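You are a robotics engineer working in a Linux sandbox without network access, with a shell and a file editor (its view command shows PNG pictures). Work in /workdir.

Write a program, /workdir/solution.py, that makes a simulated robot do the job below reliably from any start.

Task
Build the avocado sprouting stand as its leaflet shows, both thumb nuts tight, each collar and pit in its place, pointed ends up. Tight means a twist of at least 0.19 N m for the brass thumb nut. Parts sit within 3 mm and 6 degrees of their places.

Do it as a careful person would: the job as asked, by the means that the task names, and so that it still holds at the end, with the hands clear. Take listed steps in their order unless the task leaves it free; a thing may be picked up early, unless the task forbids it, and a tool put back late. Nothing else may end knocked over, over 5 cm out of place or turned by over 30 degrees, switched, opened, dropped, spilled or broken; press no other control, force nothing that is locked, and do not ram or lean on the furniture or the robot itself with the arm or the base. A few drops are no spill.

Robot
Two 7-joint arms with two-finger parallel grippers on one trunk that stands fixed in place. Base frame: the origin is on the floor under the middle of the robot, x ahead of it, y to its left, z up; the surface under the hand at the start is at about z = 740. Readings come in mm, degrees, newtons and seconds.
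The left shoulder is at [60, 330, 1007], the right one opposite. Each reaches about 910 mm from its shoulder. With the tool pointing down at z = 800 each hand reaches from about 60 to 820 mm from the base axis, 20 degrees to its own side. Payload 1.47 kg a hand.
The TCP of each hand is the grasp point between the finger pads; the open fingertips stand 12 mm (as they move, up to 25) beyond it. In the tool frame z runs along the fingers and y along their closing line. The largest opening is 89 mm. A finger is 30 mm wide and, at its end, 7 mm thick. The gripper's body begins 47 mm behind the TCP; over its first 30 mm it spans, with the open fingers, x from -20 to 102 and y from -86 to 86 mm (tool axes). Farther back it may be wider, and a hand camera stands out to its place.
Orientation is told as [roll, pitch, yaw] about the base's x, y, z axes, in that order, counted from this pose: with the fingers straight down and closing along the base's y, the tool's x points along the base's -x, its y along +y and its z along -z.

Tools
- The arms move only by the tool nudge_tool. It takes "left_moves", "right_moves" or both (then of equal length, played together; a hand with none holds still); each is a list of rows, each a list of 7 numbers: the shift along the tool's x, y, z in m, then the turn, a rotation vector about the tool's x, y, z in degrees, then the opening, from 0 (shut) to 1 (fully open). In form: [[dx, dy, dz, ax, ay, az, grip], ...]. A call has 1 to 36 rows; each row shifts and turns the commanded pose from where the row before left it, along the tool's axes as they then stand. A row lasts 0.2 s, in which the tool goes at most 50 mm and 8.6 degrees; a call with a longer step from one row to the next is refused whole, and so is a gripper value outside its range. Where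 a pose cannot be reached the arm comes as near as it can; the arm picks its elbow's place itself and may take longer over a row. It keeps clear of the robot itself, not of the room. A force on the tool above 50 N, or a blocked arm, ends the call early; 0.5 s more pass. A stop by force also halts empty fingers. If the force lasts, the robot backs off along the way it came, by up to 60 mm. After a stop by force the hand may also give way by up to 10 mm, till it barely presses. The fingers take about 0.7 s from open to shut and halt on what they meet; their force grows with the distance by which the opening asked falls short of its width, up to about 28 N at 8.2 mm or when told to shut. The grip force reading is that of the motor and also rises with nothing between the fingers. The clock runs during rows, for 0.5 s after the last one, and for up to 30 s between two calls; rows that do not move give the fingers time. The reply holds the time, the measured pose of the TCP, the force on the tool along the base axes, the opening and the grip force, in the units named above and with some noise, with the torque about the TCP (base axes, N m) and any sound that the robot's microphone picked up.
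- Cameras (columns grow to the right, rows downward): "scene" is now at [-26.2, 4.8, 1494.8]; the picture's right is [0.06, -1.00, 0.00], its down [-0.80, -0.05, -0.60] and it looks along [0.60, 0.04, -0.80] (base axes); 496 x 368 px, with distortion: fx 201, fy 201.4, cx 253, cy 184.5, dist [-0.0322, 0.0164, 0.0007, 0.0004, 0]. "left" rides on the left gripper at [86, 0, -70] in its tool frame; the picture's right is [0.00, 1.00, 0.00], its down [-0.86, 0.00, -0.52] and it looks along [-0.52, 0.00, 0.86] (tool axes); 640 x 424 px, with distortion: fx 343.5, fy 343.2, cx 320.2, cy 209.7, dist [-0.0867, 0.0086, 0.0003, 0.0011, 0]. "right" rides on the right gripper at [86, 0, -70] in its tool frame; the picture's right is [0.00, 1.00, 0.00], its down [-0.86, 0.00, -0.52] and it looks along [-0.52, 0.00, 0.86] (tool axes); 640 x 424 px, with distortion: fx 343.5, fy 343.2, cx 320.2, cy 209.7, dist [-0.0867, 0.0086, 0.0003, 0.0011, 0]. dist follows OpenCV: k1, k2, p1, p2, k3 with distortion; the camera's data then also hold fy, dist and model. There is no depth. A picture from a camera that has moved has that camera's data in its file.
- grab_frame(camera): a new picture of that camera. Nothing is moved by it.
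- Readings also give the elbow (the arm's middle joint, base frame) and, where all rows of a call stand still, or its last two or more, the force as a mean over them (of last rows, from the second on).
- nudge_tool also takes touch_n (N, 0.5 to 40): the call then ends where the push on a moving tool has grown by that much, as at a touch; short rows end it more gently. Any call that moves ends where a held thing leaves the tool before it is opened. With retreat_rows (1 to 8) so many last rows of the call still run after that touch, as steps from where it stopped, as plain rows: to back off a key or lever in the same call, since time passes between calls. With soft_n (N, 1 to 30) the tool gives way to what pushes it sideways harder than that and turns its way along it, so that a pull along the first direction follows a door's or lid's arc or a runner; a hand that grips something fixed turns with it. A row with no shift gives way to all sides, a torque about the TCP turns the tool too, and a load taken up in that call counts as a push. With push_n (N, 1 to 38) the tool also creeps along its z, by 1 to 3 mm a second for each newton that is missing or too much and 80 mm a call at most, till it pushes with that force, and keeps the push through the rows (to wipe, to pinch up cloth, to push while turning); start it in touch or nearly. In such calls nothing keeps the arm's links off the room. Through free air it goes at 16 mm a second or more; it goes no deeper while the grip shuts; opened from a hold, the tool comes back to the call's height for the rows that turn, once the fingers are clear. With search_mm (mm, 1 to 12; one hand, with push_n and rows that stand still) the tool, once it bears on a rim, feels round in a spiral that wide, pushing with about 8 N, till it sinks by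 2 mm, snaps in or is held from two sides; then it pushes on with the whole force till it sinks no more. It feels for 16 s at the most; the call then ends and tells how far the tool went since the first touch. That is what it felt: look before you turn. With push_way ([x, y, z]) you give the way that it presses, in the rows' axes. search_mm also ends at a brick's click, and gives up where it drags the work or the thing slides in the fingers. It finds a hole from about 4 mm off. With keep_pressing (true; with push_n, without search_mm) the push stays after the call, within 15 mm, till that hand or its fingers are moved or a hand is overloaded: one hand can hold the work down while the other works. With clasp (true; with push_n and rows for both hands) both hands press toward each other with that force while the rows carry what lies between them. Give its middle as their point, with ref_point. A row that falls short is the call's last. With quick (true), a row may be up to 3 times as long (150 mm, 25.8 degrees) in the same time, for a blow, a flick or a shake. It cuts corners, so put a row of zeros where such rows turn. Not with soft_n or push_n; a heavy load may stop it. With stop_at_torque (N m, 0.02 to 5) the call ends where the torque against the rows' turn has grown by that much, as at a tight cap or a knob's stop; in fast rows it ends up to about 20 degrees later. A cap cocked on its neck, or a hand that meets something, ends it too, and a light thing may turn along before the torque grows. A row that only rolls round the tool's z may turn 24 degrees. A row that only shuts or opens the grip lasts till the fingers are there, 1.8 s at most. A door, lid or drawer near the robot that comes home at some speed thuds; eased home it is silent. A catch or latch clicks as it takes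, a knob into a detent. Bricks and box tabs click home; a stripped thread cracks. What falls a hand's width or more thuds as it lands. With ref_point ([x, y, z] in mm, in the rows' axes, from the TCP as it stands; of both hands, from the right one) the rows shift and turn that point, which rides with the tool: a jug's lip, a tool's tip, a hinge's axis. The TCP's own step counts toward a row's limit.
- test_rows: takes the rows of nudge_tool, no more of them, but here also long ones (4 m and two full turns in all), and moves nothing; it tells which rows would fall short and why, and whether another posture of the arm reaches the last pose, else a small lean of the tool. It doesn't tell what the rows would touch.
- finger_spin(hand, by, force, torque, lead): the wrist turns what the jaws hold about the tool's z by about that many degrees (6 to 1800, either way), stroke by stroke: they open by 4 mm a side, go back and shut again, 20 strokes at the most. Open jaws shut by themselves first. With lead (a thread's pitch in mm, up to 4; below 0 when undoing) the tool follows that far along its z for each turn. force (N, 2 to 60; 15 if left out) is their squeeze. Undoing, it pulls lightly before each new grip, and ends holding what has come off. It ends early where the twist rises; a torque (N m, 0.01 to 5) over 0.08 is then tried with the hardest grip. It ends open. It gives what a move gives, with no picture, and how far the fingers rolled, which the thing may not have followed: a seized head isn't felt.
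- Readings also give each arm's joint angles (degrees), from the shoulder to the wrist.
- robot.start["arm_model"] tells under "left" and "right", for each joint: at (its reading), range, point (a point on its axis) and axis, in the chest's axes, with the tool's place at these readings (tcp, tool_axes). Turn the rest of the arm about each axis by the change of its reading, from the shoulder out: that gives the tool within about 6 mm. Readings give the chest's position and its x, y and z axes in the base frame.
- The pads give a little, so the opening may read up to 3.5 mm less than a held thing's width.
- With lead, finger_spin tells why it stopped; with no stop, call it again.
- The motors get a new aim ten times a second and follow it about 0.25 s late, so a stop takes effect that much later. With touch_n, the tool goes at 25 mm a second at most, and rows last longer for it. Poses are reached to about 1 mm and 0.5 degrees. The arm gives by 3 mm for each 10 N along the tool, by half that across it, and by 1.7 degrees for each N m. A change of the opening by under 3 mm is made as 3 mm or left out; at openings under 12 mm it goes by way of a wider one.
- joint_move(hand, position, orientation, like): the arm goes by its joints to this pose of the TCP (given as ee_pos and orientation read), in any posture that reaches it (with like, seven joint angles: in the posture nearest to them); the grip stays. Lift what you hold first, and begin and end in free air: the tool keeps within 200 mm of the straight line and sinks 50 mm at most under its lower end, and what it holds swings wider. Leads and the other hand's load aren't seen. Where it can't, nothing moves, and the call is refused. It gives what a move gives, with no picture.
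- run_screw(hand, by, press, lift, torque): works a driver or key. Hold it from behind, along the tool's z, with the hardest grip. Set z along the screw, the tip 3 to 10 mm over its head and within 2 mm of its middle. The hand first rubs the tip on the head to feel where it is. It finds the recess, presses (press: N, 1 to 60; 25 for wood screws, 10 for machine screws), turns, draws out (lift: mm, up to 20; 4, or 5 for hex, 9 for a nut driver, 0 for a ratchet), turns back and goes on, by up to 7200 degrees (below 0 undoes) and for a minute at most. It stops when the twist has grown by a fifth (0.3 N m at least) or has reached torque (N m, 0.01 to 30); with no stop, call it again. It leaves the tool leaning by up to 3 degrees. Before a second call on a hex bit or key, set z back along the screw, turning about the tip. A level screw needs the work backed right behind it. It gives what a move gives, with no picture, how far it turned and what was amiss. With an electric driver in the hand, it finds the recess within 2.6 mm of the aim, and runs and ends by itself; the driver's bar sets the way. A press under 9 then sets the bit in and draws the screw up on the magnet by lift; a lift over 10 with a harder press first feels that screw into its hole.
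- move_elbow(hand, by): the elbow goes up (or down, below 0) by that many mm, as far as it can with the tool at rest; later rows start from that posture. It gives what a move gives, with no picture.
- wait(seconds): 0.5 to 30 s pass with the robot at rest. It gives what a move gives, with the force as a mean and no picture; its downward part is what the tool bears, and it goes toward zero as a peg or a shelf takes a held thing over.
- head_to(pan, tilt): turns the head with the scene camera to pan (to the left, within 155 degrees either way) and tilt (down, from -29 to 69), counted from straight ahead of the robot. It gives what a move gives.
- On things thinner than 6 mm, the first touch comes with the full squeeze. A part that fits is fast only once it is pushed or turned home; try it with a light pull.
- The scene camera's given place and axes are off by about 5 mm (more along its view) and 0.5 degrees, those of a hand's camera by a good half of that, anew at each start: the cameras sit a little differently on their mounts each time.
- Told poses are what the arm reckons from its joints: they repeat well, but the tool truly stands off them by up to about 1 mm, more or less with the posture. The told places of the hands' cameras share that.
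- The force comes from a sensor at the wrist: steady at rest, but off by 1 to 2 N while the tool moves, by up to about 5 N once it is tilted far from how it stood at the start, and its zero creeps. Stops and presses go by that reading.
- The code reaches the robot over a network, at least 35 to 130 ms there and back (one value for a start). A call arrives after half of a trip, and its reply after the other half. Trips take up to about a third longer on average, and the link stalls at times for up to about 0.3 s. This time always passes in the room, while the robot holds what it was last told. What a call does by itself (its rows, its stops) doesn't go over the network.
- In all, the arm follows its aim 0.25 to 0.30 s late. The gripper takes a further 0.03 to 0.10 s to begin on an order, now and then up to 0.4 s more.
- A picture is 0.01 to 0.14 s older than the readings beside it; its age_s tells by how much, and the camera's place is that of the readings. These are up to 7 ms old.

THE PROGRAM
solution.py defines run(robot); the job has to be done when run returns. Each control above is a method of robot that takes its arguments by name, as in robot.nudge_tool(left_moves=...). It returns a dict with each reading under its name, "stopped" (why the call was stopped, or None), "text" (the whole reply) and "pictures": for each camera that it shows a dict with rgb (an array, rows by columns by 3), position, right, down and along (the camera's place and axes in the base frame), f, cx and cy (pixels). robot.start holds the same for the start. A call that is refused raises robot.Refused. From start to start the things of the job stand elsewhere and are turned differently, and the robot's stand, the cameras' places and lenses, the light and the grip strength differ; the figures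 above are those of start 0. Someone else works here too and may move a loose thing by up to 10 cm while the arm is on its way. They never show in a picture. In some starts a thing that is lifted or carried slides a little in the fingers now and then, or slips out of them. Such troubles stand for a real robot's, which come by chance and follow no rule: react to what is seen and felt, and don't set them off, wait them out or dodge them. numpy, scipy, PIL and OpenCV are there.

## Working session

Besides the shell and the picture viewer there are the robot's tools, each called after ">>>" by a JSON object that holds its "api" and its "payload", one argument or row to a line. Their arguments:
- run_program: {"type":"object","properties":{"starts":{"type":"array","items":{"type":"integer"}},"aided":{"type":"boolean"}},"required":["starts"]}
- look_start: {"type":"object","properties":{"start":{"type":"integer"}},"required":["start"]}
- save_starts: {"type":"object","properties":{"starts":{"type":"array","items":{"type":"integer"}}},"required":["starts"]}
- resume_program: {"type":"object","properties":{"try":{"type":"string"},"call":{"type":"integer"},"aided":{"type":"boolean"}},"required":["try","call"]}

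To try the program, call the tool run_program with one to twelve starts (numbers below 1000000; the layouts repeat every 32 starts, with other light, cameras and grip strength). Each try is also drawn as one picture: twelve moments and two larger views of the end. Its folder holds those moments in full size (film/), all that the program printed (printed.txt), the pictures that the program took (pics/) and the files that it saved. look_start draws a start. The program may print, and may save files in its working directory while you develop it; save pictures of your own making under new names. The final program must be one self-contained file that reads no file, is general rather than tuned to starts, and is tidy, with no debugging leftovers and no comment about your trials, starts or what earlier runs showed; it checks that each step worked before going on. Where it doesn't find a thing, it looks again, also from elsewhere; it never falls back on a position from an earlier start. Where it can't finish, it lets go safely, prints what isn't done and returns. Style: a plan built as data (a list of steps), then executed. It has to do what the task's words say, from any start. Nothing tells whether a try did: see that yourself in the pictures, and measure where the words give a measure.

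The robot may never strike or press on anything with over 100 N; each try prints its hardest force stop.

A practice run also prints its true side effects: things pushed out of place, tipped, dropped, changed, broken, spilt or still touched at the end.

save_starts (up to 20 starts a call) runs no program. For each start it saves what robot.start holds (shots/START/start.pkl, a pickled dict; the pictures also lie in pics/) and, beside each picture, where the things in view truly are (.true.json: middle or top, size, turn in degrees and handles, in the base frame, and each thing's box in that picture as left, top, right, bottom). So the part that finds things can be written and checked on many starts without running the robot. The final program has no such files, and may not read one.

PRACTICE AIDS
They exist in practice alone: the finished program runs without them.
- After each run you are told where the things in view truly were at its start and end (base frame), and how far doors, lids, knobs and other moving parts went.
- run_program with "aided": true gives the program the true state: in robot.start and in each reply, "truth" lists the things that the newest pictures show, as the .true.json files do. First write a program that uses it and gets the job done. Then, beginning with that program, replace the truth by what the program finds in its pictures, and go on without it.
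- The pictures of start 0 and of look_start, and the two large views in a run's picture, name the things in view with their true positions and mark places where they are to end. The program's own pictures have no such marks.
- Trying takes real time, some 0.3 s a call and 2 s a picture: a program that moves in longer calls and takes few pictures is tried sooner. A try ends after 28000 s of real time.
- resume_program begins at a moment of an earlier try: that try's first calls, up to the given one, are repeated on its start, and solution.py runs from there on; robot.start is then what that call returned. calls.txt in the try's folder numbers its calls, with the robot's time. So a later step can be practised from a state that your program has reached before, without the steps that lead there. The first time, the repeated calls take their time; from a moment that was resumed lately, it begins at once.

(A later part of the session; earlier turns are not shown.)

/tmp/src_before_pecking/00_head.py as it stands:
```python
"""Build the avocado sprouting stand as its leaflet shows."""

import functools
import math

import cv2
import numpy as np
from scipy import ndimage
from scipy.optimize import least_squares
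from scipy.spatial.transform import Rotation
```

```bash
cd /workdir && wc -l src/* && ps aux | grep python | head
```

```text
   12 src/00_head.py
   38 src/05_sizes.py
  116 src/10_geometry.py
  243 src/20_picture.py
   52 src/25_colour.py
  195 src/30_models.py
   47 src/35_calibration.py
  222 src/40_finding.py
  159 src/50_hand.py
  151 src/60_scene.py
  249 src/70_planning.py
  160 src/75_looking.py
  207 src/80_building.py
   48 src/90_plan.py
 1899 total
agent     4498  0.0  0.0   4320  2668 ?        S    00:05   0:00 grep python
```

```bash
cd /workdir && cat src/00_head.py src/05_sizes.py src/10_geometry.py src/20_picture.py
```

```text
"""Build the avocado sprouting stand as its leaflet shows."""

import contextlib
import functools
import itertools
import math

import cv2
import numpy as np
from scipy import ndimage
from scipy.optimize import least_squares
from scipy.spatial.transform import Rotation
# ---------------------------------------------------------------- sizes (mm)
# Each part's frame stands at the middle of its foot, with z along its height.

TABLE = 740.0
BASE_HEIGHT = 22.0
POST_X = 130.0
VASE_X = 78.0
STAKE_SPOT = (39.0, 21.0)
TENON = 15.0
POST_SHOULDER = 73.0
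POST_HEIGHT = 92.0
RAIL_THICKNESS = 9.0
RAIL_Z = BASE_HEIGHT - TENON + POST_SHOULDER
RAIL_TOP = RAIL_Z + RAIL_THICKNESS
VASE_Z = 16.0
VASE_HEIGHT = 100.0
BORE = 23.75
SPIGOT = 8.0
COLLAR_HEIGHT = 18.0
COLLAR_Z = VASE_Z + VASE_HEIGHT - SPIGOT
PIT_Z = COLLAR_Z + 4.5
PIT_BELLY = 17.0
PIT_PROFILE = ((-0.4, 3), (0.7, 6.6), (2.9, 10.5), (6, 13.8), (10, 16.3), (14, 17.4), (17, 17.6), (21, 17.2), (26, 15.7),
               (31, 13.1), (36, 9.4), (40, 5.3), (42.7, 1.5))
STAKE_Z = 6.0
STAKE_LENGTH = 200.0
NUT_TORQUE = 0.25
THREAD = 6.0
PIT_DROP = 1.5
TURNING_ROOM = 10.0
HOLDER_FLOOR = 5.0
RACK_SEATS = {"bare": (-10.0, 0.0, 47.0), "sprouted": (50.0, 0.0, 47.0), "stake": (86.0, 0.0, 12.0)}

FULL_OPENING = 88.8
ARM_SPAN = 648.9
WRIST_BACK = 246.8
WRIST_ASIDE = 76.0
CAMERA_SEAT = np.array([86.0, 0.0, -70.0])
# ---------------------------------------------------------------- geometry

TOOL_DOWN = np.diag([-1.0, 1.0, -1.0])
UP = np.array([0.0, 0.0, 1.0])


class Trouble(Exception):
    """A step did not work out."""


def unit(v):
    return v / np.maximum(np.linalg.norm(v, axis=-1, keepdims=True), 1e-9)


def wrap(angle, period=360.0):
    return (angle + period / 2) % period - period / 2


def heading(v):
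    return math.degrees(math.atan2(v[1], v[0]))


def compass(yaw):
    return np.array([math.cos(math.radians(yaw)), math.sin(math.radians(yaw)), 0.0])


def angle_between(a, b):
    return math.degrees(math.acos(np.clip(unit(a) @ unit(b), -1.0, 1.0)))


def rotation(vector):
    """The rotation matrix of a rotation vector in degrees."""
    return cv2.Rodrigues(np.radians(np.array(vector, float)))[0]


def rotation_vector(matrix):
    return Rotation.from_matrix(matrix).as_rotvec(degrees=True)


def swing(a, b):
    """The smallest rotation that takes direction a to direction b."""
    axis = np.cross(a, b)
    return rotation(unit(axis) * math.degrees(math.atan2(np.linalg.norm(axis), np.dot(a, b))))


def frame(position=(0, 0, 0), turn=None):
    pose = np.eye(4)
    pose[:3, 3] = position
    if turn is not None:
        pose[:3, :3] = turn
    return pose


def flat(x, y, z, yaw=0.0):
    return frame((x, y, z), rotation((0, 0, yaw)))


def offset(six):
    """A pose from a shift (mm) and a rotation vector (degrees)."""
    return frame(six[:3], rotation(six[3:]))


def as_six(pose):
    return np.r_[pose[:3, 3], rotation_vector(pose[:3, :3])]


def inverse(pose):
    return frame(-pose[:3, :3].T @ pose[:3, 3], pose[:3, :3].T)


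def moved(pose, points):
    return np.asarray(points, float) @ pose[:3, :3].T + pose[:3, 3]


def shifted(pose, by):
    return frame(pose[:3, 3] + by, pose[:3, :3])


def gap(a, b):
    """The level distance between two poses."""
    return float(np.linalg.norm(a[:2, 3] - b[:2, 3]))


def tilt(pose):
    return angle_between(pose[:3, 2], UP)


def tool_turn(yaw, pitch=0.0, roll=0.0):
    """A tool orientation. A positive pitch lifts the camera's side and aims the fingers that way."""
    return rotation((0, 0, yaw)) @ rotation((roll, pitch, 0)) @ TOOL_DOWN


def tool_angles(turn):
    """The yaw, pitch and roll that tool_turn takes."""
    yaw = heading((swing(turn[:, 2], -UP) @ turn @ TOOL_DOWN)[:, 0])
    roll, pitch, _ = rotation_vector(rotation((0, 0, -yaw)) @ turn @ TOOL_DOWN)
    return np.array([yaw, pitch, roll])


def ring(radius, z, centre=(0.0, 0.0), count=32):
    a = np.arange(count) * 2 * np.pi / count
    return np.c_[centre[0] + radius * np.cos(a), centre[1] + radius * np.sin(a), np.full(count, float(z))]


def rectangle(half_x, half_y, z, centre=(0.0, 0.0)):
    return np.array([[centre[0] + i * half_x, centre[1] + j * half_y, z]
                     for i, j in ((1, -1), (1, 1), (-1, 1), (-1, -1))], float)


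def lattice(xs, ys, zs, spacing=1e9):
    """Points over the surface of a box; by default its corners."""
    axes = [np.linspace(lo, hi, max(2, int(math.ceil(abs(hi - lo) / spacing)) + 1)) for lo, hi in (xs, ys, zs)]
    points = np.stack(np.meshgrid(*axes, indexing="ij"), -1)
    outer = np.ones(points.shape[:3], bool)
    outer[1:-1, 1:-1, 1:-1] = False
    return points[outer]
# ---------------------------------------------------------------- pictures and edge fitting


class Picture:
    """One camera frame. Its pose follows the latest calibration: the camera's shift and turn on its mount, then the arm's offset."""

    def __init__(self, data, mount, tool=None, opening=0.0):
        self.rgb = np.asarray(data["rgb"])
        u, _, vt = np.linalg.svd(np.array([data["right"], data["down"], data["along"]], float).T)
        self.told = frame(data["position"], u @ vt)
        self.focal = np.array([data["f"], data.get("fy", data["f"])], float)
        self.centre = np.array([data["cx"], data["cy"]], float)
        self.distortion = np.array(data.get("dist", np.zeros(5)), float)
        self.mount, self.told_tool, self.opening = mount, tool, opening
        self.smooth = cv2.GaussianBlur(self.rgb.astype(np.float32), (0, 0), 0.6)
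        self.cache = {}

    @property
    def pose(self):
        return self.mounted(self.mount)

    def mounted(self, mount):
        return shifted(self.told @ offset(mount[:6]), mount[6:])

    @property
    def tool(self):
        return shifted(self.told_tool, self.mount[6:])

    @property
    def eye(self):
        return self.pose[:3, 3]

    def pixels(self, points, pose=None):
        pose = self.pose if pose is None else pose
        q = (np.asarray(points, float) - pose[:3, 3]) @ pose[:3, :3]
        depth = np.maximum(q[..., 2], 1.0)
        x, y = q[..., 0] / depth, q[..., 1] / depth
        k1, k2, p1, p2, k3 = self.distortion
        r2 = np.minimum(x * x + y * y, 3.0)
        gain = 1 + r2 * (k1 + r2 * (k2 + r2 * k3))
        bent = np.stack([x * gain + 2 * p1 * x * y + p2 * (r2 + 2 * x * x),
                         y * gain + p1 * (r2 + 2 * y * y) + 2 * p2 * x * y], -1)
        return bent * self.focal + self.centre

    def rays(self, pixels):
        pixels = np.asarray(pixels, float)
        plain = cv2.undistortPointsIter(((pixels - self.centre) / self.focal).reshape(-1, 1, 2), np.eye(3),
                                        self.distortion, None, None, (3, 30, 1e-7)).reshape(-1, 2)
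        return unit(np.c_[plain, np.ones(len(plain))] @ self.pose[:3, :3].T).reshape(pixels.shape[:-1] + (3,))

    def on_level(self, pixels, z):
        rays = self.rays(pixels)
        return self.eye + rays * ((z - self.eye[2]) / np.minimum(rays[..., 2], -0.02))[..., None]

    def sample(self, image, pixels, outside=0.0):
        pixels = np.clip(pixels, -1e4, 1e4).astype(np.float32)
        if not pixels.size:
            return np.zeros(pixels.shape[:-1] + image.shape[2:], np.float32)
        grid = pixels if pixels.ndim == 3 else pixels.reshape(1, -1, 2)
        values = cv2.remap(image, grid[..., 0], grid[..., 1], cv2.INTER_LINEAR, borderValue=outside)
        return values.reshape(pixels.shape[:-1] + image.shape[2:])

    def cover(self, pieces, grow=0):
        """The mask of what convex pieces, given by their corner points, cover."""
        mask = np.zeros(self.rgb.shape[:2], np.uint8)
        pose = self.pose
        for points in pieces:
            points = points[(points - pose[:3, 3]) @ pose[:3, 2] > 12]
            if len(points) > 2:
                corners = np.clip(self.pixels(points, pose), -3000, 3000) * 16
                cv2.fillConvexPoly(mask, cv2.convexHull(corners.astype(np.int32)), 1, shift=4)
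        return cv2.dilate(mask, np.ones((2 * grow + 1,) * 2, np.uint8)) > 0

    @property
    def clear(self):
        """1 where neither the fingers nor the picture's border are in the way."""
        if "clear" not in self.cache:
            mask = np.zeros(self.rgb.shape[:2], np.float32)
            mask[3:-3, 3:-3] = 1
            mask[self.cover([moved(self.tool, p) for p in finger_pieces(self.opening)], 4)] = 0
            self.cache["clear"] = mask
        return self.cache["clear"]

    def layer(self, name):
        if name not in self.cache:
            self.cache[name] = LAYERS[name](self).astype(np.float32)
        return self.cache[name]


class Edges:
    """Points on a model's edges (in its own frame), their directions, and the layer that is high to their left."""

    def __init__(self, points, tangents, layer):
        self.points, self.tangents, self.layer = points, tangents, layer

    def where(self, keep):
        return Edges(self.points[keep], self.tangents[keep], self.layer)


def loop_edges(corners, layer, spacing=2.0, trim=0.0, inward=True):
    """Edges along a closed loop that runs anticlockwise as the camera sees it."""
    corners = corners if inward else corners[::-1]
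    points, tangents = [], []
    for a, b in zip(corners, np.roll(corners, -1, 0)):
        length = np.linalg.norm(b - a)
        if length > 2 * trim + 1e-6:
            count = max(1, int((length - 2 * trim) / spacing))
            along = trim + (np.arange(count) + 0.5) / count * (length - 2 * trim)
            points.append(a + np.outer(along / length, b - a))
            tangents.append(np.tile((b - a) / length, (count, 1)))
    if not points:
        return Edges(np.zeros((0, 3)), np.zeros((0, 3)), layer)
    return Edges(np.vstack(points), np.vstack(tangents), layer)


def outline_edges(picture, pose, pieces, spacing=2.0):
    """The silhouette of a body made of convex pieces, each given as (corner points, layer)."""
    to_camera = inverse(picture.pose) @ pose

    def plain(points):
        q = moved(to_camera, points)
        return (1000 * q[:, :2] / np.maximum(q[:, 2:], 1.0)).astype(np.float32)

    hulls = [points[cv2.convexHull(plain(points), clockwise=True, returnPoints=False)[:, 0]] for points, _ in pieces]
    result = []
    for index, (hull, (_, layer)) in enumerate(zip(hulls, pieces)):
        if layer is None:
            continue
        edges = loop_edges(hull, layer, spacing)
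        keep = np.ones(len(edges.points), bool)
        for other in hulls[:index] + hulls[index + 1:]:
            a = plain(other)
            along = unit(np.roll(a, -1, 0) - a)
            apart = plain(edges.points)[:, None] - a
            keep &= (along[:, 0] * apart[..., 1] - along[:, 1] * apart[..., 0]).max(1) > 5
        result.append(edges.where(keep))
    return result


class Scan:
    """How much it looks like an edge, step by step across each point of a model's edges in one picture."""

    def __init__(self, picture, pose, edge_sets, reach, clear=None):
        self.picture = picture
        self.steps = np.arange(-reach - 3.0, reach + 3.01, 0.5)
        self.points = np.vstack([np.zeros((0, 3))] + [edges.points for edges in edge_sets])
        tangents = np.vstack([np.zeros((0, 3))] + [edges.tangents for edges in edge_sets])
        layers = np.array([edges.layer for edges in edge_sets for _ in edges.points], str)
        self.at = picture.pixels(moved(pose, self.points))
        along = unit(picture.pixels(moved(pose, self.points + 0.2 * tangents)) - self.at)
        self.normals = np.c_[-along[:, 1], along[:, 0]]
        lines = self.at[:, None] + self.steps[:, None] * self.normals[:, None]
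        free = picture.sample(picture.clear if clear is None else clear, lines) > 0.99
        self.usable = ndimage.minimum_filter1d(free, 9, axis=1) & (np.abs(self.steps) <= reach)
        self.usable &= self.usable[:, [len(self.steps) // 2]]
        colours = picture.sample(picture.smooth, lines)
        self.slope = np.linalg.norm(ndimage.gaussian_filter1d(colours, 1.2, 1, 1), axis=2)
        contrast = np.linalg.norm(ndimage.gaussian_filter1d(np.log(colours + 15), 1.2, 1, 1), axis=2)
        ridge = np.maximum(contrast - 0.8 * ndimage.uniform_filter1d(contrast, 13, axis=1), 0)
        self.sharp = self.usable * ridge / (ridge + 0.015)
        self.fall = self.sharp.copy()
        for layer in set(layers) - {"any"}:
            values = picture.sample(picture.layer(layer), lines[layers == layer])
            self.fall[layers == layer] = -7 * ndimage.gaussian_filter1d(values, 2.0, 1, 1) * self.usable[layers == layer]

    def shifts(self, pose, camera=None):
        """How far across its edge each point lies at another pose."""
        return np.sum((self.picture.pixels(moved(pose, self.points), camera) - self.at) * self.normals, 1)


class Matches(Scan):
    """Where a model's edge points were found in one picture: where their layer falls or, by_sharpness, at any sharp change."""

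    def __init__(self, picture, pose, edge_sets, reach, clear=None, by_sharpness=False):
        super().__init__(picture, pose, edge_sets, reach, clear)
        self.offered = int(self.usable.any(1).sum())
        evidence = self.sharp if by_sharpness else self.fall
        rows, columns = np.arange(len(self.at)), np.arange(len(self.steps))
        best = np.argmax(np.minimum(evidence, 1.0 + 0.1 * evidence) * (1 - 0.3 * (self.steps / reach) ** 2), 1)
        peak = np.clip(np.argmax(self.slope * (np.abs(columns - best[:, None]) <= 2), 1), 1, len(columns) - 2)
        before, top, after = (self.slope[rows, peak + k] for k in (-1, 0, 1))
        found = self.steps[peak] + 0.5 * np.clip(0.5 * (after - before) / np.maximum(2 * top - before - after, 1e-6), -1, 1)
        weights = ramp(evidence[rows, best], *((0.2, 0.8) if by_sharpness else (0.1, 0.5)))
        self.points, self.at, self.normals, self.found, self.weights = (
            values[weights > 0] for values in (self.points, self.at, self.normals, found, weights))

    def residuals(self, pose, scale, camera=None):
        """Robust residuals: far misses count for little."""
        misses = self.shifts(pose, camera) - self.found
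        return np.sign(misses) * np.sqrt(self.weights * np.log1p((misses / scale) ** 2)) * scale

    def support(self, pose):
        return float(np.sum((np.abs(self.shifts(pose) - self.found) < 1.2) * np.minimum(2 * self.weights, 1)))


class Fit:
    """A pose, place(x), to be fitted to pictures, with x expected within spread of zero."""

    def __init__(self, pictures, edges_of, place, spread, masks=None):
        self.views = list(zip(pictures, masks or [None] * len(pictures)))
        self.edges_of, self.place, self.spread = edges_of, place, np.asarray(spread, float)
        self.x = np.zeros(len(spread))
        self.agreement = 0.0

    @property
    def pose(self):
        return self.place(self.x)

    def follow(self, reaches, by_sharpness=False):
        """Draw the edges to the nearest matches, within ever fewer pixels."""
        for reach in reaches:
            pose = self.pose
            matches = [Matches(p, pose, self.edges_of(p, pose), reach, mask, by_sharpness) for p, mask in self.views]

            def residuals(x):
                trial = self.place(x)
                return np.concatenate([m.residuals(trial, max(0.6, reach / 4)) for m in matches] + [x / self.spread])

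            self.x = least_squares(residuals, self.x, x_scale=self.spread, max_nfev=12).x
        self.agreement = sum(m.support(self.pose) for m in matches) / max(sum(m.offered for m in matches), 25)
        return self

    def explore(self, reach, share):
        """Try very many poses within a share of the spread and go to the one that has most edges on its side."""
        pose, dice = self.pose, np.random.default_rng(0)
        scans = [Scan(p, pose, self.edges_of(p, pose), reach, mask) for p, mask in self.views]
        used = np.concatenate([scan.usable.any(1) for scan in scans])
        evidence = np.vstack([scan.sharp * (0.6 + 0.4 * np.clip(scan.fall, -1, 1)) for scan in scans])[used]
        rates = np.array([np.concatenate([scan.shifts(self.place(self.x + 0.05 * step)) for scan in scans])[used] / 0.05
                          for step in np.diag(self.spread)], np.float32)
        rows, middle = np.arange(len(evidence)), evidence.shape[1] // 2
        best, scatter = np.zeros((1, len(self.x))), share
        for blur in (4.0, 2.5, 1.5, 0.8):
            trials = np.vstack([best, best[dice.integers(len(best), size=2500)] + scatter * dice.normal(size=(2500, len(self.x)))])
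            columns = np.clip(2 * trials.astype(np.float32) @ rates + (middle + 0.5), 0, 2 * middle).astype(int)
            scores = (ndimage.gaussian_filter1d(evidence, blur, 1)[rows, columns].sum(1) * math.sqrt(1 + blur * blur / 4)
                      - 0.004 * len(rows) * np.sum((trials + self.x / self.spread) ** 2, 1))
            best, scatter = trials[np.argsort(-scores)[:40]], scatter / 3
        self.x = self.x + best[0] * self.spread
        return self

    def pin_down(self, reach=24):
        return self.explore(reach, 1.0).explore(8, 0.25).follow((1.5, 1.5), by_sharpness=True)
```

```bash
cd /workdir && cat src/25_colour.py src/30_models.py src/35_calibration.py
```

```text
# ---------------------------------------------------------------- colours


def ramp(values, zero, one):
    return np.clip((values - zero) / (one - zero), 0.0, 1.0)


def tone(picture):
    """Redness, blueness and lightness (all logarithmic), counted from the table top's colour in this picture."""
    logs = np.log(picture.smooth + 8)
    values = np.dstack([logs[..., 0] - logs[..., 1], logs[..., 2] - logs[..., 1], logs[..., 1]])
    rows, columns = np.mgrid[2:values.shape[0]:5, 2:values.shape[1]:5]
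    spots = picture.on_level(np.dstack([columns, rows]), TABLE)
    some = cv2.blur(values, (3, 3))[rows, columns]
    grey = ((np.abs(some[..., :2] - (-0.01, -0.04)).max(2) < 0.14) & (picture.clear[rows, columns] > 0)
            & (some[..., 2] > math.log(55)) & (some[..., 2] < math.log(240)))
    near = grey & (spots[..., 0] > 240) & (spots[..., 0] < 800) & (np.abs(spots[..., 1]) < 560)
    some = some[near if near.sum() > 150 else grey]
    if len(some) < 20:
        return values - (-0.01, -0.04, 5.0)
    counts, reds, blues = np.histogram2d(some[:, 0], some[:, 1], 50, [[-0.25, 0.25]] * 2)
    i, j = np.unravel_index(ndimage.gaussian_filter(counts, 1.5).argmax(), counts.shape)
    return values - np.median(some[np.hypot(some[:, 0] - reds[i] - 0.005, some[:, 1] - blues[j] - 0.005) < 0.04], 0)


def by_tone(rule):
    return lambda picture: rule(*cv2.split(picture.layer("tone")))


LAYERS = {
    "tone": tone,
    "dark": by_tone(lambda red, blue, light: -1.5 * light),
    "black": by_tone(lambda red, blue, light: ramp(light, -0.5, -1.1)),
    "warm": by_tone(lambda red, blue, light: ramp(red, 0.02, 0.2)),
    "walnut": by_tone(lambda red, blue, light: ramp(red, 0.06, 0.18) * ramp(blue + 0.9 * red, -0.14, -0.05)
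                      * ramp(light, 0.25, 0.0)),
    "pine": by_tone(lambda red, blue, light: ramp(blue, -0.12, -0.24) * ramp(blue, -0.7, -0.55)
                    * ramp(blue + 1.3 * red, 0.03, -0.04) * ramp(red, -0.02, 0.04)),
    "paper": by_tone(lambda red, blue, light: cv2.morphologyEx(ramp(light, 0.08, 0.32) * ramp(blue, -0.25, -0.15),
                                                               cv2.MORPH_CLOSE, np.ones((5, 5)))),
    "table": by_tone(lambda red, blue, light: ramp(np.hypot(red, 0.6 * blue), 0.1, 0.06) * ramp(light, -0.7, -0.5)),
    "brass": by_tone(lambda red, blue, light: ramp(blue, -0.35, -0.7) * ramp(red, -0.05, 0.03)),
    "yellow": by_tone(lambda red, blue, light: ramp(blue, -0.35, -0.65) * ramp(red, -0.05, 0.03)),
    "teal": by_tone(lambda red, blue, light: ramp(red, -0.15, -0.42) * ramp(blue, -0.3, -0.15)),
    "white": by_tone(lambda red, blue, light: ramp(light, -0.05, 0.3) * ramp(np.hypot(red - 0.02, blue + 0.03), 0.17, 0.09)),
    "glass": by_tone(lambda red, blue, light: ramp(-red - 0.6 * blue, 0.005, 0.08) * ramp(-red - 0.6 * blue, 0.35, 0.25)
                     * ramp(red, 0.06, 0.02)),
    "pit": by_tone(lambda red, blue, light: ramp(red, 0.2, 0.34) * ramp(blue, -0.22, -0.34) * ramp(blue, -0.75, -0.6)),
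    "stem": by_tone(lambda red, blue, light: ramp(red, 0.12, 0.04) * ramp(blue, -0.08, -0.3) * ramp(light, 0.1, -0.15)),
    "root": by_tone(lambda red, blue, light: ramp(blue, -0.06, -0.16) * ramp(light, -0.4, -0.1) * ramp(red, 0.2, 0.14)),
    "bamboo": by_tone(lambda red, blue, light: ramp(blue, -0.15, -0.5)),
}
# ---------------------------------------------------------------- shapes


def finger_reach(opening):
    """How far the fingertips stand beyond the TCP; they swing forward on their links as they close."""
    return math.sqrt(55.0 ** 2 - (opening / 2 - 8.9) ** 2) - 30.0


def finger_pieces(opening, spacing=1e9):
    """The fingers as convex pieces in the tool's frame."""
    tip, inner = finger_reach(opening) - 1.5, opening / 2
    pieces = [lattice((-15, 15), (inner, inner + 7), (tip - 38, tip), spacing),
              lattice((-12, 12), (inner + 7, inner + 13), (tip - 40, tip - 10), spacing),
              lattice((-15, 15), (inner + 3, inner + 20), (tip - 54, tip - 35), spacing),
              lattice((-10, 10), (inner + 16, inner + 34), (tip - 66, tip - 44), 2 * spacing),
              lattice((-9, 9), (inner + 30, inner + 46), (tip - 84, tip - 56), 2 * spacing)]
    return pieces + [p * (1, -1, 1) for p in pieces]


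GRIPPER_BODY = np.vstack([lattice((-21, 28), (-52, 52), (-80, -47), 14), lattice((-38, 38), (-52, 52), (-160, -80), 25),
                          lattice((-58, -33), (-20, 20), (-120, -82), 14), lattice((74, 110), (-16, 16), (-100, -62), 14),
                          lattice((38, 74), (-6, 6), (-122, -92), 16)]
                         + [ring(46, z, count=12) for z in (-180, -210, -240, -270)])


@functools.lru_cache(maxsize=None)
def gripper_cloud(opening):
    return np.vstack(finger_pieces(opening, 8) + [GRIPPER_BODY])


def drum(radius, low, high, centre=(0.0, 0.0)):
    return np.vstack([ring(radius, low, centre), ring(radius, high, centre)])


def block(half_x, half_y, low, high, centre=(0.0, 0.0)):
    return np.vstack([rectangle(half_x, half_y, low, centre), rectangle(half_x, half_y, high, centre)])


class Solid:
    """An upright cylinder (one half size) or box (two) that the grippers keep clear of."""

    def __init__(self, halves, low, high, seat=np.eye(4)):
        self.halves = np.atleast_1d(np.array(halves, float))
        self.half_height = (high - low) / 2
        self.seat = seat @ frame((0, 0, (low + high) / 2))
        self.corners = moved(self.seat, block(self.halves[0], self.halves[-1], -self.half_height, self.half_height))

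    def distance(self, points, pose):
        return float(self.distances(points, pose).min())

    def distances(self, points, pose):
        """How far each point is from this solid; below zero if inside."""
        q = np.abs(moved(inverse(pose @ self.seat), points))
        sides = np.linalg.norm(q[:, :2], axis=1, keepdims=True) if len(self.halves) == 1 else q[:, :2]
        beyond = np.c_[sides - self.halves, q[:, 2] - self.half_height]
        return np.linalg.norm(np.maximum(beyond, 0), axis=1) + np.minimum(beyond.max(1), 0)

    def cloud(self):
        h = self.half_height
        if len(self.halves) == 2:
            return moved(self.seat, lattice(*[(-half, half) for half in self.halves], (-h, h), 14))
        rings = [ring(self.halves[0], z, count=4 + int(self.halves[0] / 2)) for z in np.linspace(-h, h, 2 + int(h / 8))]
        return moved(self.seat, np.vstack(rings))


def creases(half_x, half_y, low, high):
    """The twelve edges of a box."""
    foot, top = rectangle(half_x, half_y, low), rectangle(half_x, half_y, high)
    return [loop_edges(foot, "any", 3.0), loop_edges(top, "any", 3.0)] + [
        loop_edges(np.array(ends), "any", 6.0) for ends in zip(foot, top)]


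def circle(radius, z, centre=(0.0, 0.0)):
    return loop_edges(ring(radius, z, centre, 72 if radius > 8 else 24), "any", 5.0)


class Kind:
    """What a sort of thing looks like and how it is held.

    pieces: its convex pieces, each with the colour layer that shows it (or None).
    solids: the room that it takes up.
    slices: (height, half sizes) of level cuts through it, to find it by.
    lines: its creases and rims.
    rims: outlines of dark holes in its upper face. bores: (radius, from, to, centre) of holes to see through.
    width: its width between the pads. low: the height on it that the fingers reach down to.
    sides: in how many turns about its axis it is the same (0 if round).
    """

    def __init__(self, pieces, solids, slices=(), lines=(), rims=(), bores=(), width=0.0, low=0.0, sides=0, spacing=1.5,
                 layer=None):
        self.pieces, self.solids, self.slices, self.lines, self.rims, self.bores = pieces, solids, slices, lines, rims, bores
        self.width, self.low, self.sides, self.spacing = width, low, sides, spacing
        self.layer = layer or pieces[0][1]
        self.height = max(points[:, 2].max() for points, _ in pieces)
        self.cloud = np.vstack([solid.cloud() for solid in solids])
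        self.middle = PIT_BELLY if self.layer == "pit" else (pieces[0][0][:, 2].min() + pieces[0][0][:, 2].max()) / 2

    @property
    def stands(self):
        """Whether it stands safely on the bare table."""
        return self.layer != "pit" and self.height < 3 * self.width

    def lying(self):
        """Its pose on its side, pointing along x, with its middle over the origin."""
        return frame((-self.middle, 0, self.width / 2), rotation((0, 90, 0)))

    def reversed(self, pose):
        """The pose with the thing turned end for end in the same room."""
        return pose @ frame((0, 0, 2 * self.middle), rotation((0, 180, 0)))

    def shape(self, pose):
        return [moved(pose, points) for points, _ in self.pieces]

    def outline(self, picture, pose):
        edges = outline_edges(picture, pose, self.pieces, self.spacing)
        eye = moved(inverse(pose), picture.eye)
        for corners in self.rims:
            if eye[2] > corners[0, 2] + 15:
                edges.append(loop_edges(corners, "dark", 1.0, 1.5 if len(corners) == 4 else 0.0))
        for radius, low, high, centre in self.bores:
            bore = loop_edges(ring(radius, high, centre, 48), self.layer, 4.0, inward=False)
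            wall_in_view = np.sum((bore.points[:, :2] - centre) * (eye - bore.points)[:, :2], 1) < 0
            bore.points[wall_in_view, 2] = low
            through = bore.points + (eye - bore.points) * ((low + high - 2 * bore.points[:, 2:]) / (eye[2] - bore.points[:, 2:]))
            edges.append(bore.where(np.linalg.norm(through[:, :2] - centre, axis=1) < radius))
        return edges

    def all_edges(self, picture, pose):
        """Its outline, with the creases and rims that it does not hide itself."""
        edges, eye = self.outline(picture, pose), moved(inverse(pose), picture.eye)
        for line in self.lines:
            sight = line.points + np.geomspace(2, 120, 16)[:, None, None] * unit(eye - line.points)
            depths = np.min([solid.distances(sight.reshape(-1, 3), np.eye(4)) for solid in self.solids], 0)
            edges.append(line.where((depths.reshape(sight.shape[:2]) > -0.5).all(0) | (self.layer == "glass")))
        return edges


def collar_kind(colour):
    return Kind([(drum(28, SPIGOT, COLLAR_HEIGHT), colour), (drum(19.5, 0, SPIGOT), None)],
                [Solid(28, SPIGOT, COLLAR_HEIGHT), Solid(19.5, 0, SPIGOT)], [(15, 27)],
                [circle(28, COLLAR_HEIGHT), circle(28, SPIGOT), circle(22, COLLAR_HEIGHT), circle(19.5, 0), circle(11, 0)],
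                width=56, low=3.5)


def pit_kind(root, stem, leaves):
    """Root and shoot grow crooked, so only their nearer halves count as its outline."""
    pieces = [(np.vstack([ring(radius, z, count=24) for z, radius in PIT_PROFILE]), "pit")]
    solids = [Solid(12, 0, 6), Solid(17.5, 6, 27), Solid(12, 27, 43)]
    if stem:
        pieces += [(drum(2, -root / 2, 0), "root"), (drum(1.8, 43, 43 + stem / 2), "stem"),
                   (drum(2, -root, -root / 2), None), (drum(1.8, 43 + stem / 2, 43 + stem), None)]
        solids += [Solid(4, -root, 0), Solid(4, 43, 43 + stem)]
    if leaves:
        pieces.append((drum(leaves / 2, 43 + stem, 58 + stem), None))
        solids.append(Solid(leaves, 43 + stem, 63 + stem))
    return Kind(pieces, solids, [(PIT_BELLY, 16)], width=35)


def board_kind(half_x, half_y, height, layer="pine", circles=(), **more):
    return Kind([(block(half_x, half_y, 0, height), layer)], [Solid((half_x, half_y), 0, height)], [(height, (half_x, half_y))],
                creases(half_x, half_y, 0, height) + [circle(radius, height, centre) for radius, centre in circles],
                **{"sides": 2, "spacing": 3.0, **more})


VASE_HOLES = [(BORE, (x, 0)) for x in (-VASE_X, 0, VASE_X)]
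LEAFLET_FACE = frame((0, -10, 0), rotation((-28, 0, 0)))
LEAFLET = Kind([(moved(LEAFLET_FACE, block(210, 0.5, 0, 297)), "paper")],
               [Solid((210, 4), 0, 297, LEAFLET_FACE), Solid((190, 70), 0, 100, frame((0, 115, 0)))],
               [(0, (210, 10))], sides=1, spacing=6.0)
REST = board_kind(141, 39, 6)
REST.solids += [Solid((5, 39), 6, 17.5, frame((x, 0, 0))) for x in (-110, 110)]
HOLDER = board_kind(48, 20, 20)
RACK = board_kind(100, 25.5, 52)
BASE = board_kind(147, 42, BASE_HEIGHT, "walnut", VASE_HOLES, width=84, low=3, sides=1,
                  rims=[rectangle(7.25, 7.25, BASE_HEIGHT, (x, 0)) for x in (-POST_X, POST_X)]
                  + [ring(3.5, BASE_HEIGHT, STAKE_SPOT, 16)])
RAIL = board_kind(145, 30, RAIL_THICKNESS, "walnut", VASE_HOLES + [(3.5, at) for at in (STAKE_SPOT, (-POST_X, 0), (POST_X, 0))],
                  width=60, low=1.5, sides=1, bores=[(radius, 0, RAIL_THICKNESS, centre) for radius, centre in VASE_HOLES])
STAND = Kind([*BASE.pieces, (block(145, 30, RAIL_Z, RAIL_TOP), "walnut")], [*BASE.solids, Solid((145, 30), RAIL_Z, RAIL_TOP)],
             BASE.slices, BASE.lines + [Edges(line.points + RAIL_Z * UP, line.tangents, "any") for line in RAIL.lines[:-2]],
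             bores=[(radius, RAIL_Z, RAIL_TOP, centre) for radius, centre in VASE_HOLES], sides=1, spacing=3.0)
STAND_ROOM = Solid((147, 36), 0, RAIL_TOP)
POST = Kind([(block(9.8, 9.8, TENON, POST_SHOULDER), "dark"), (block(6.8, 6.8, 1, TENON), "any"),
             (drum(3, POST_SHOULDER, POST_HEIGHT), "any")],
            [Solid((7, 7), 0, TENON), Solid((10, 10), TENON, POST_SHOULDER), Solid(3, POST_SHOULDER, POST_HEIGHT)],
            [(30, 10), (50, 10), (68, 10)], creases(9.8, 9.8, TENON, POST_SHOULDER), width=20, low=48, sides=4, layer="walnut")
NUT = Kind([(np.vstack([drum(12, 3.8, 14.6), ring(11, 16)]), "brass"), (drum(7.3, 0, 4), None)], [Solid(12, 3.8, 16), Solid(7.3, 0, 4)],
           [(12, 12)], [circle(11, 16), circle(3.5, 0)], width=24, low=3.5)
VASE = Kind([(drum(23, 0, VASE_HEIGHT), "glass")], [Solid(23, 0, VASE_HEIGHT)], [(5, 22), (50, 22), (97, 22)],
            [circle(23, VASE_HEIGHT)], width=46, low=78, spacing=2.5)
STAKE = Kind([(drum(3, 0, STAKE_LENGTH), "bamboo")], [Solid(3, 0, STAKE_LENGTH)], [], [circle(3, 0), circle(3, STAKE_LENGTH)],
             width=6, low=176, spacing=2.5)
COLLARS = {colour: collar_kind(colour) for colour in ("white", "teal", "yellow")}
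PITS = {"bare": pit_kind(0, 0, 0), "sprouted": pit_kind(26, 24, 0), "leafy": pit_kind(39, 58, 23)}
STOCK = {POST: 2, RAIL: 1, NUT: 2, VASE: 3, STAKE: 1, **dict.fromkeys([*COLLARS.values(), *PITS.values()], 1)}
# ---------------------------------------------------------------- calibration


def fingertip_edges(opening):
    """The edges of the open fingers that a hand's camera sees against the table."""
    tip = finger_reach(opening) - 1.8
    share = np.linspace(0, 1, 12)[:, None]
    edges = []
    for side in (1, -1):
        y = side * opening / 2
        for ends in (((-14.1, y, tip - 22), (-14.1, y, tip - 4)), ((-10, y, tip), (11, y, tip)),
                     ((15, y + side * 1.5, tip), (15, y + side * 5, tip))):
            a, b = np.array(ends[::-side], float)
            edges.append(Edges(a + share * (b - a), np.tile(unit(b - a), (len(share), 1)), "black"))
    return edges


def calibrate(pictures, mounts, base):
    """Fit both hands' mounts to their own fingers and to the stand's base. Gives the base's pose and the share of edges that agree."""
    everywhere = np.ones(pictures[0].rgb.shape[:2], np.float32)
    sides = [int(picture.mount is mounts[1]) for picture in pictures]
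    spread = np.r_[np.tile([3, 3, 6, 0.4, 0.4, 0.4, 1, 1, 1.5], 2), 10, 10, 3, np.full(3 * len(pictures), 0.3)]
    x = np.r_[mounts[0], mounts[1], np.zeros(len(spread) - 18)]

    def bases(y):
        return [shifted(base @ flat(y[18], y[19], 0, y[20]), slack) for slack in y[21:].reshape(-1, 3)]

    for finger_range, base_range in ((30, 0), (12, 12), (6, 6), (3, 3), (2, 2)):
        fingers = [Matches(p, p.tool, fingertip_edges(p.opening), finger_range, everywhere) for p in pictures]
        boards = [Matches(p, pose, BASE.outline(p, pose) if base_range else [], max(base_range, 1))
                  for p, pose in zip(pictures, bases(x))]

        def residuals(y):
            terms = [y / spread]
            for picture, side, finger, board, pose in zip(pictures, sides, fingers, boards, bases(y)):
                mount = y[9 * side:9 * side + 9]
                camera = picture.mounted(mount)
                terms.append(0.7 * finger.residuals(shifted(picture.told_tool, mount[6:]), max(1.0, finger_range / 3), camera))
                terms.append(board.residuals(pose, max(0.5, base_range / 4), camera))
            return np.concatenate(terms)

        x = least_squares(residuals, x, x_scale=spread, max_nfev=8).x
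        mounts[0][:], mounts[1][:] = x[:9], x[9:18]
        for picture in pictures:
            picture.cache.pop("clear", None)
    agreement = sum(m.support(pose) for m, pose in zip(boards, bases(x))) / max(sum(m.offered for m in boards), 100)
    return base @ flat(x[18], x[19], 0, x[20]), agreement
```

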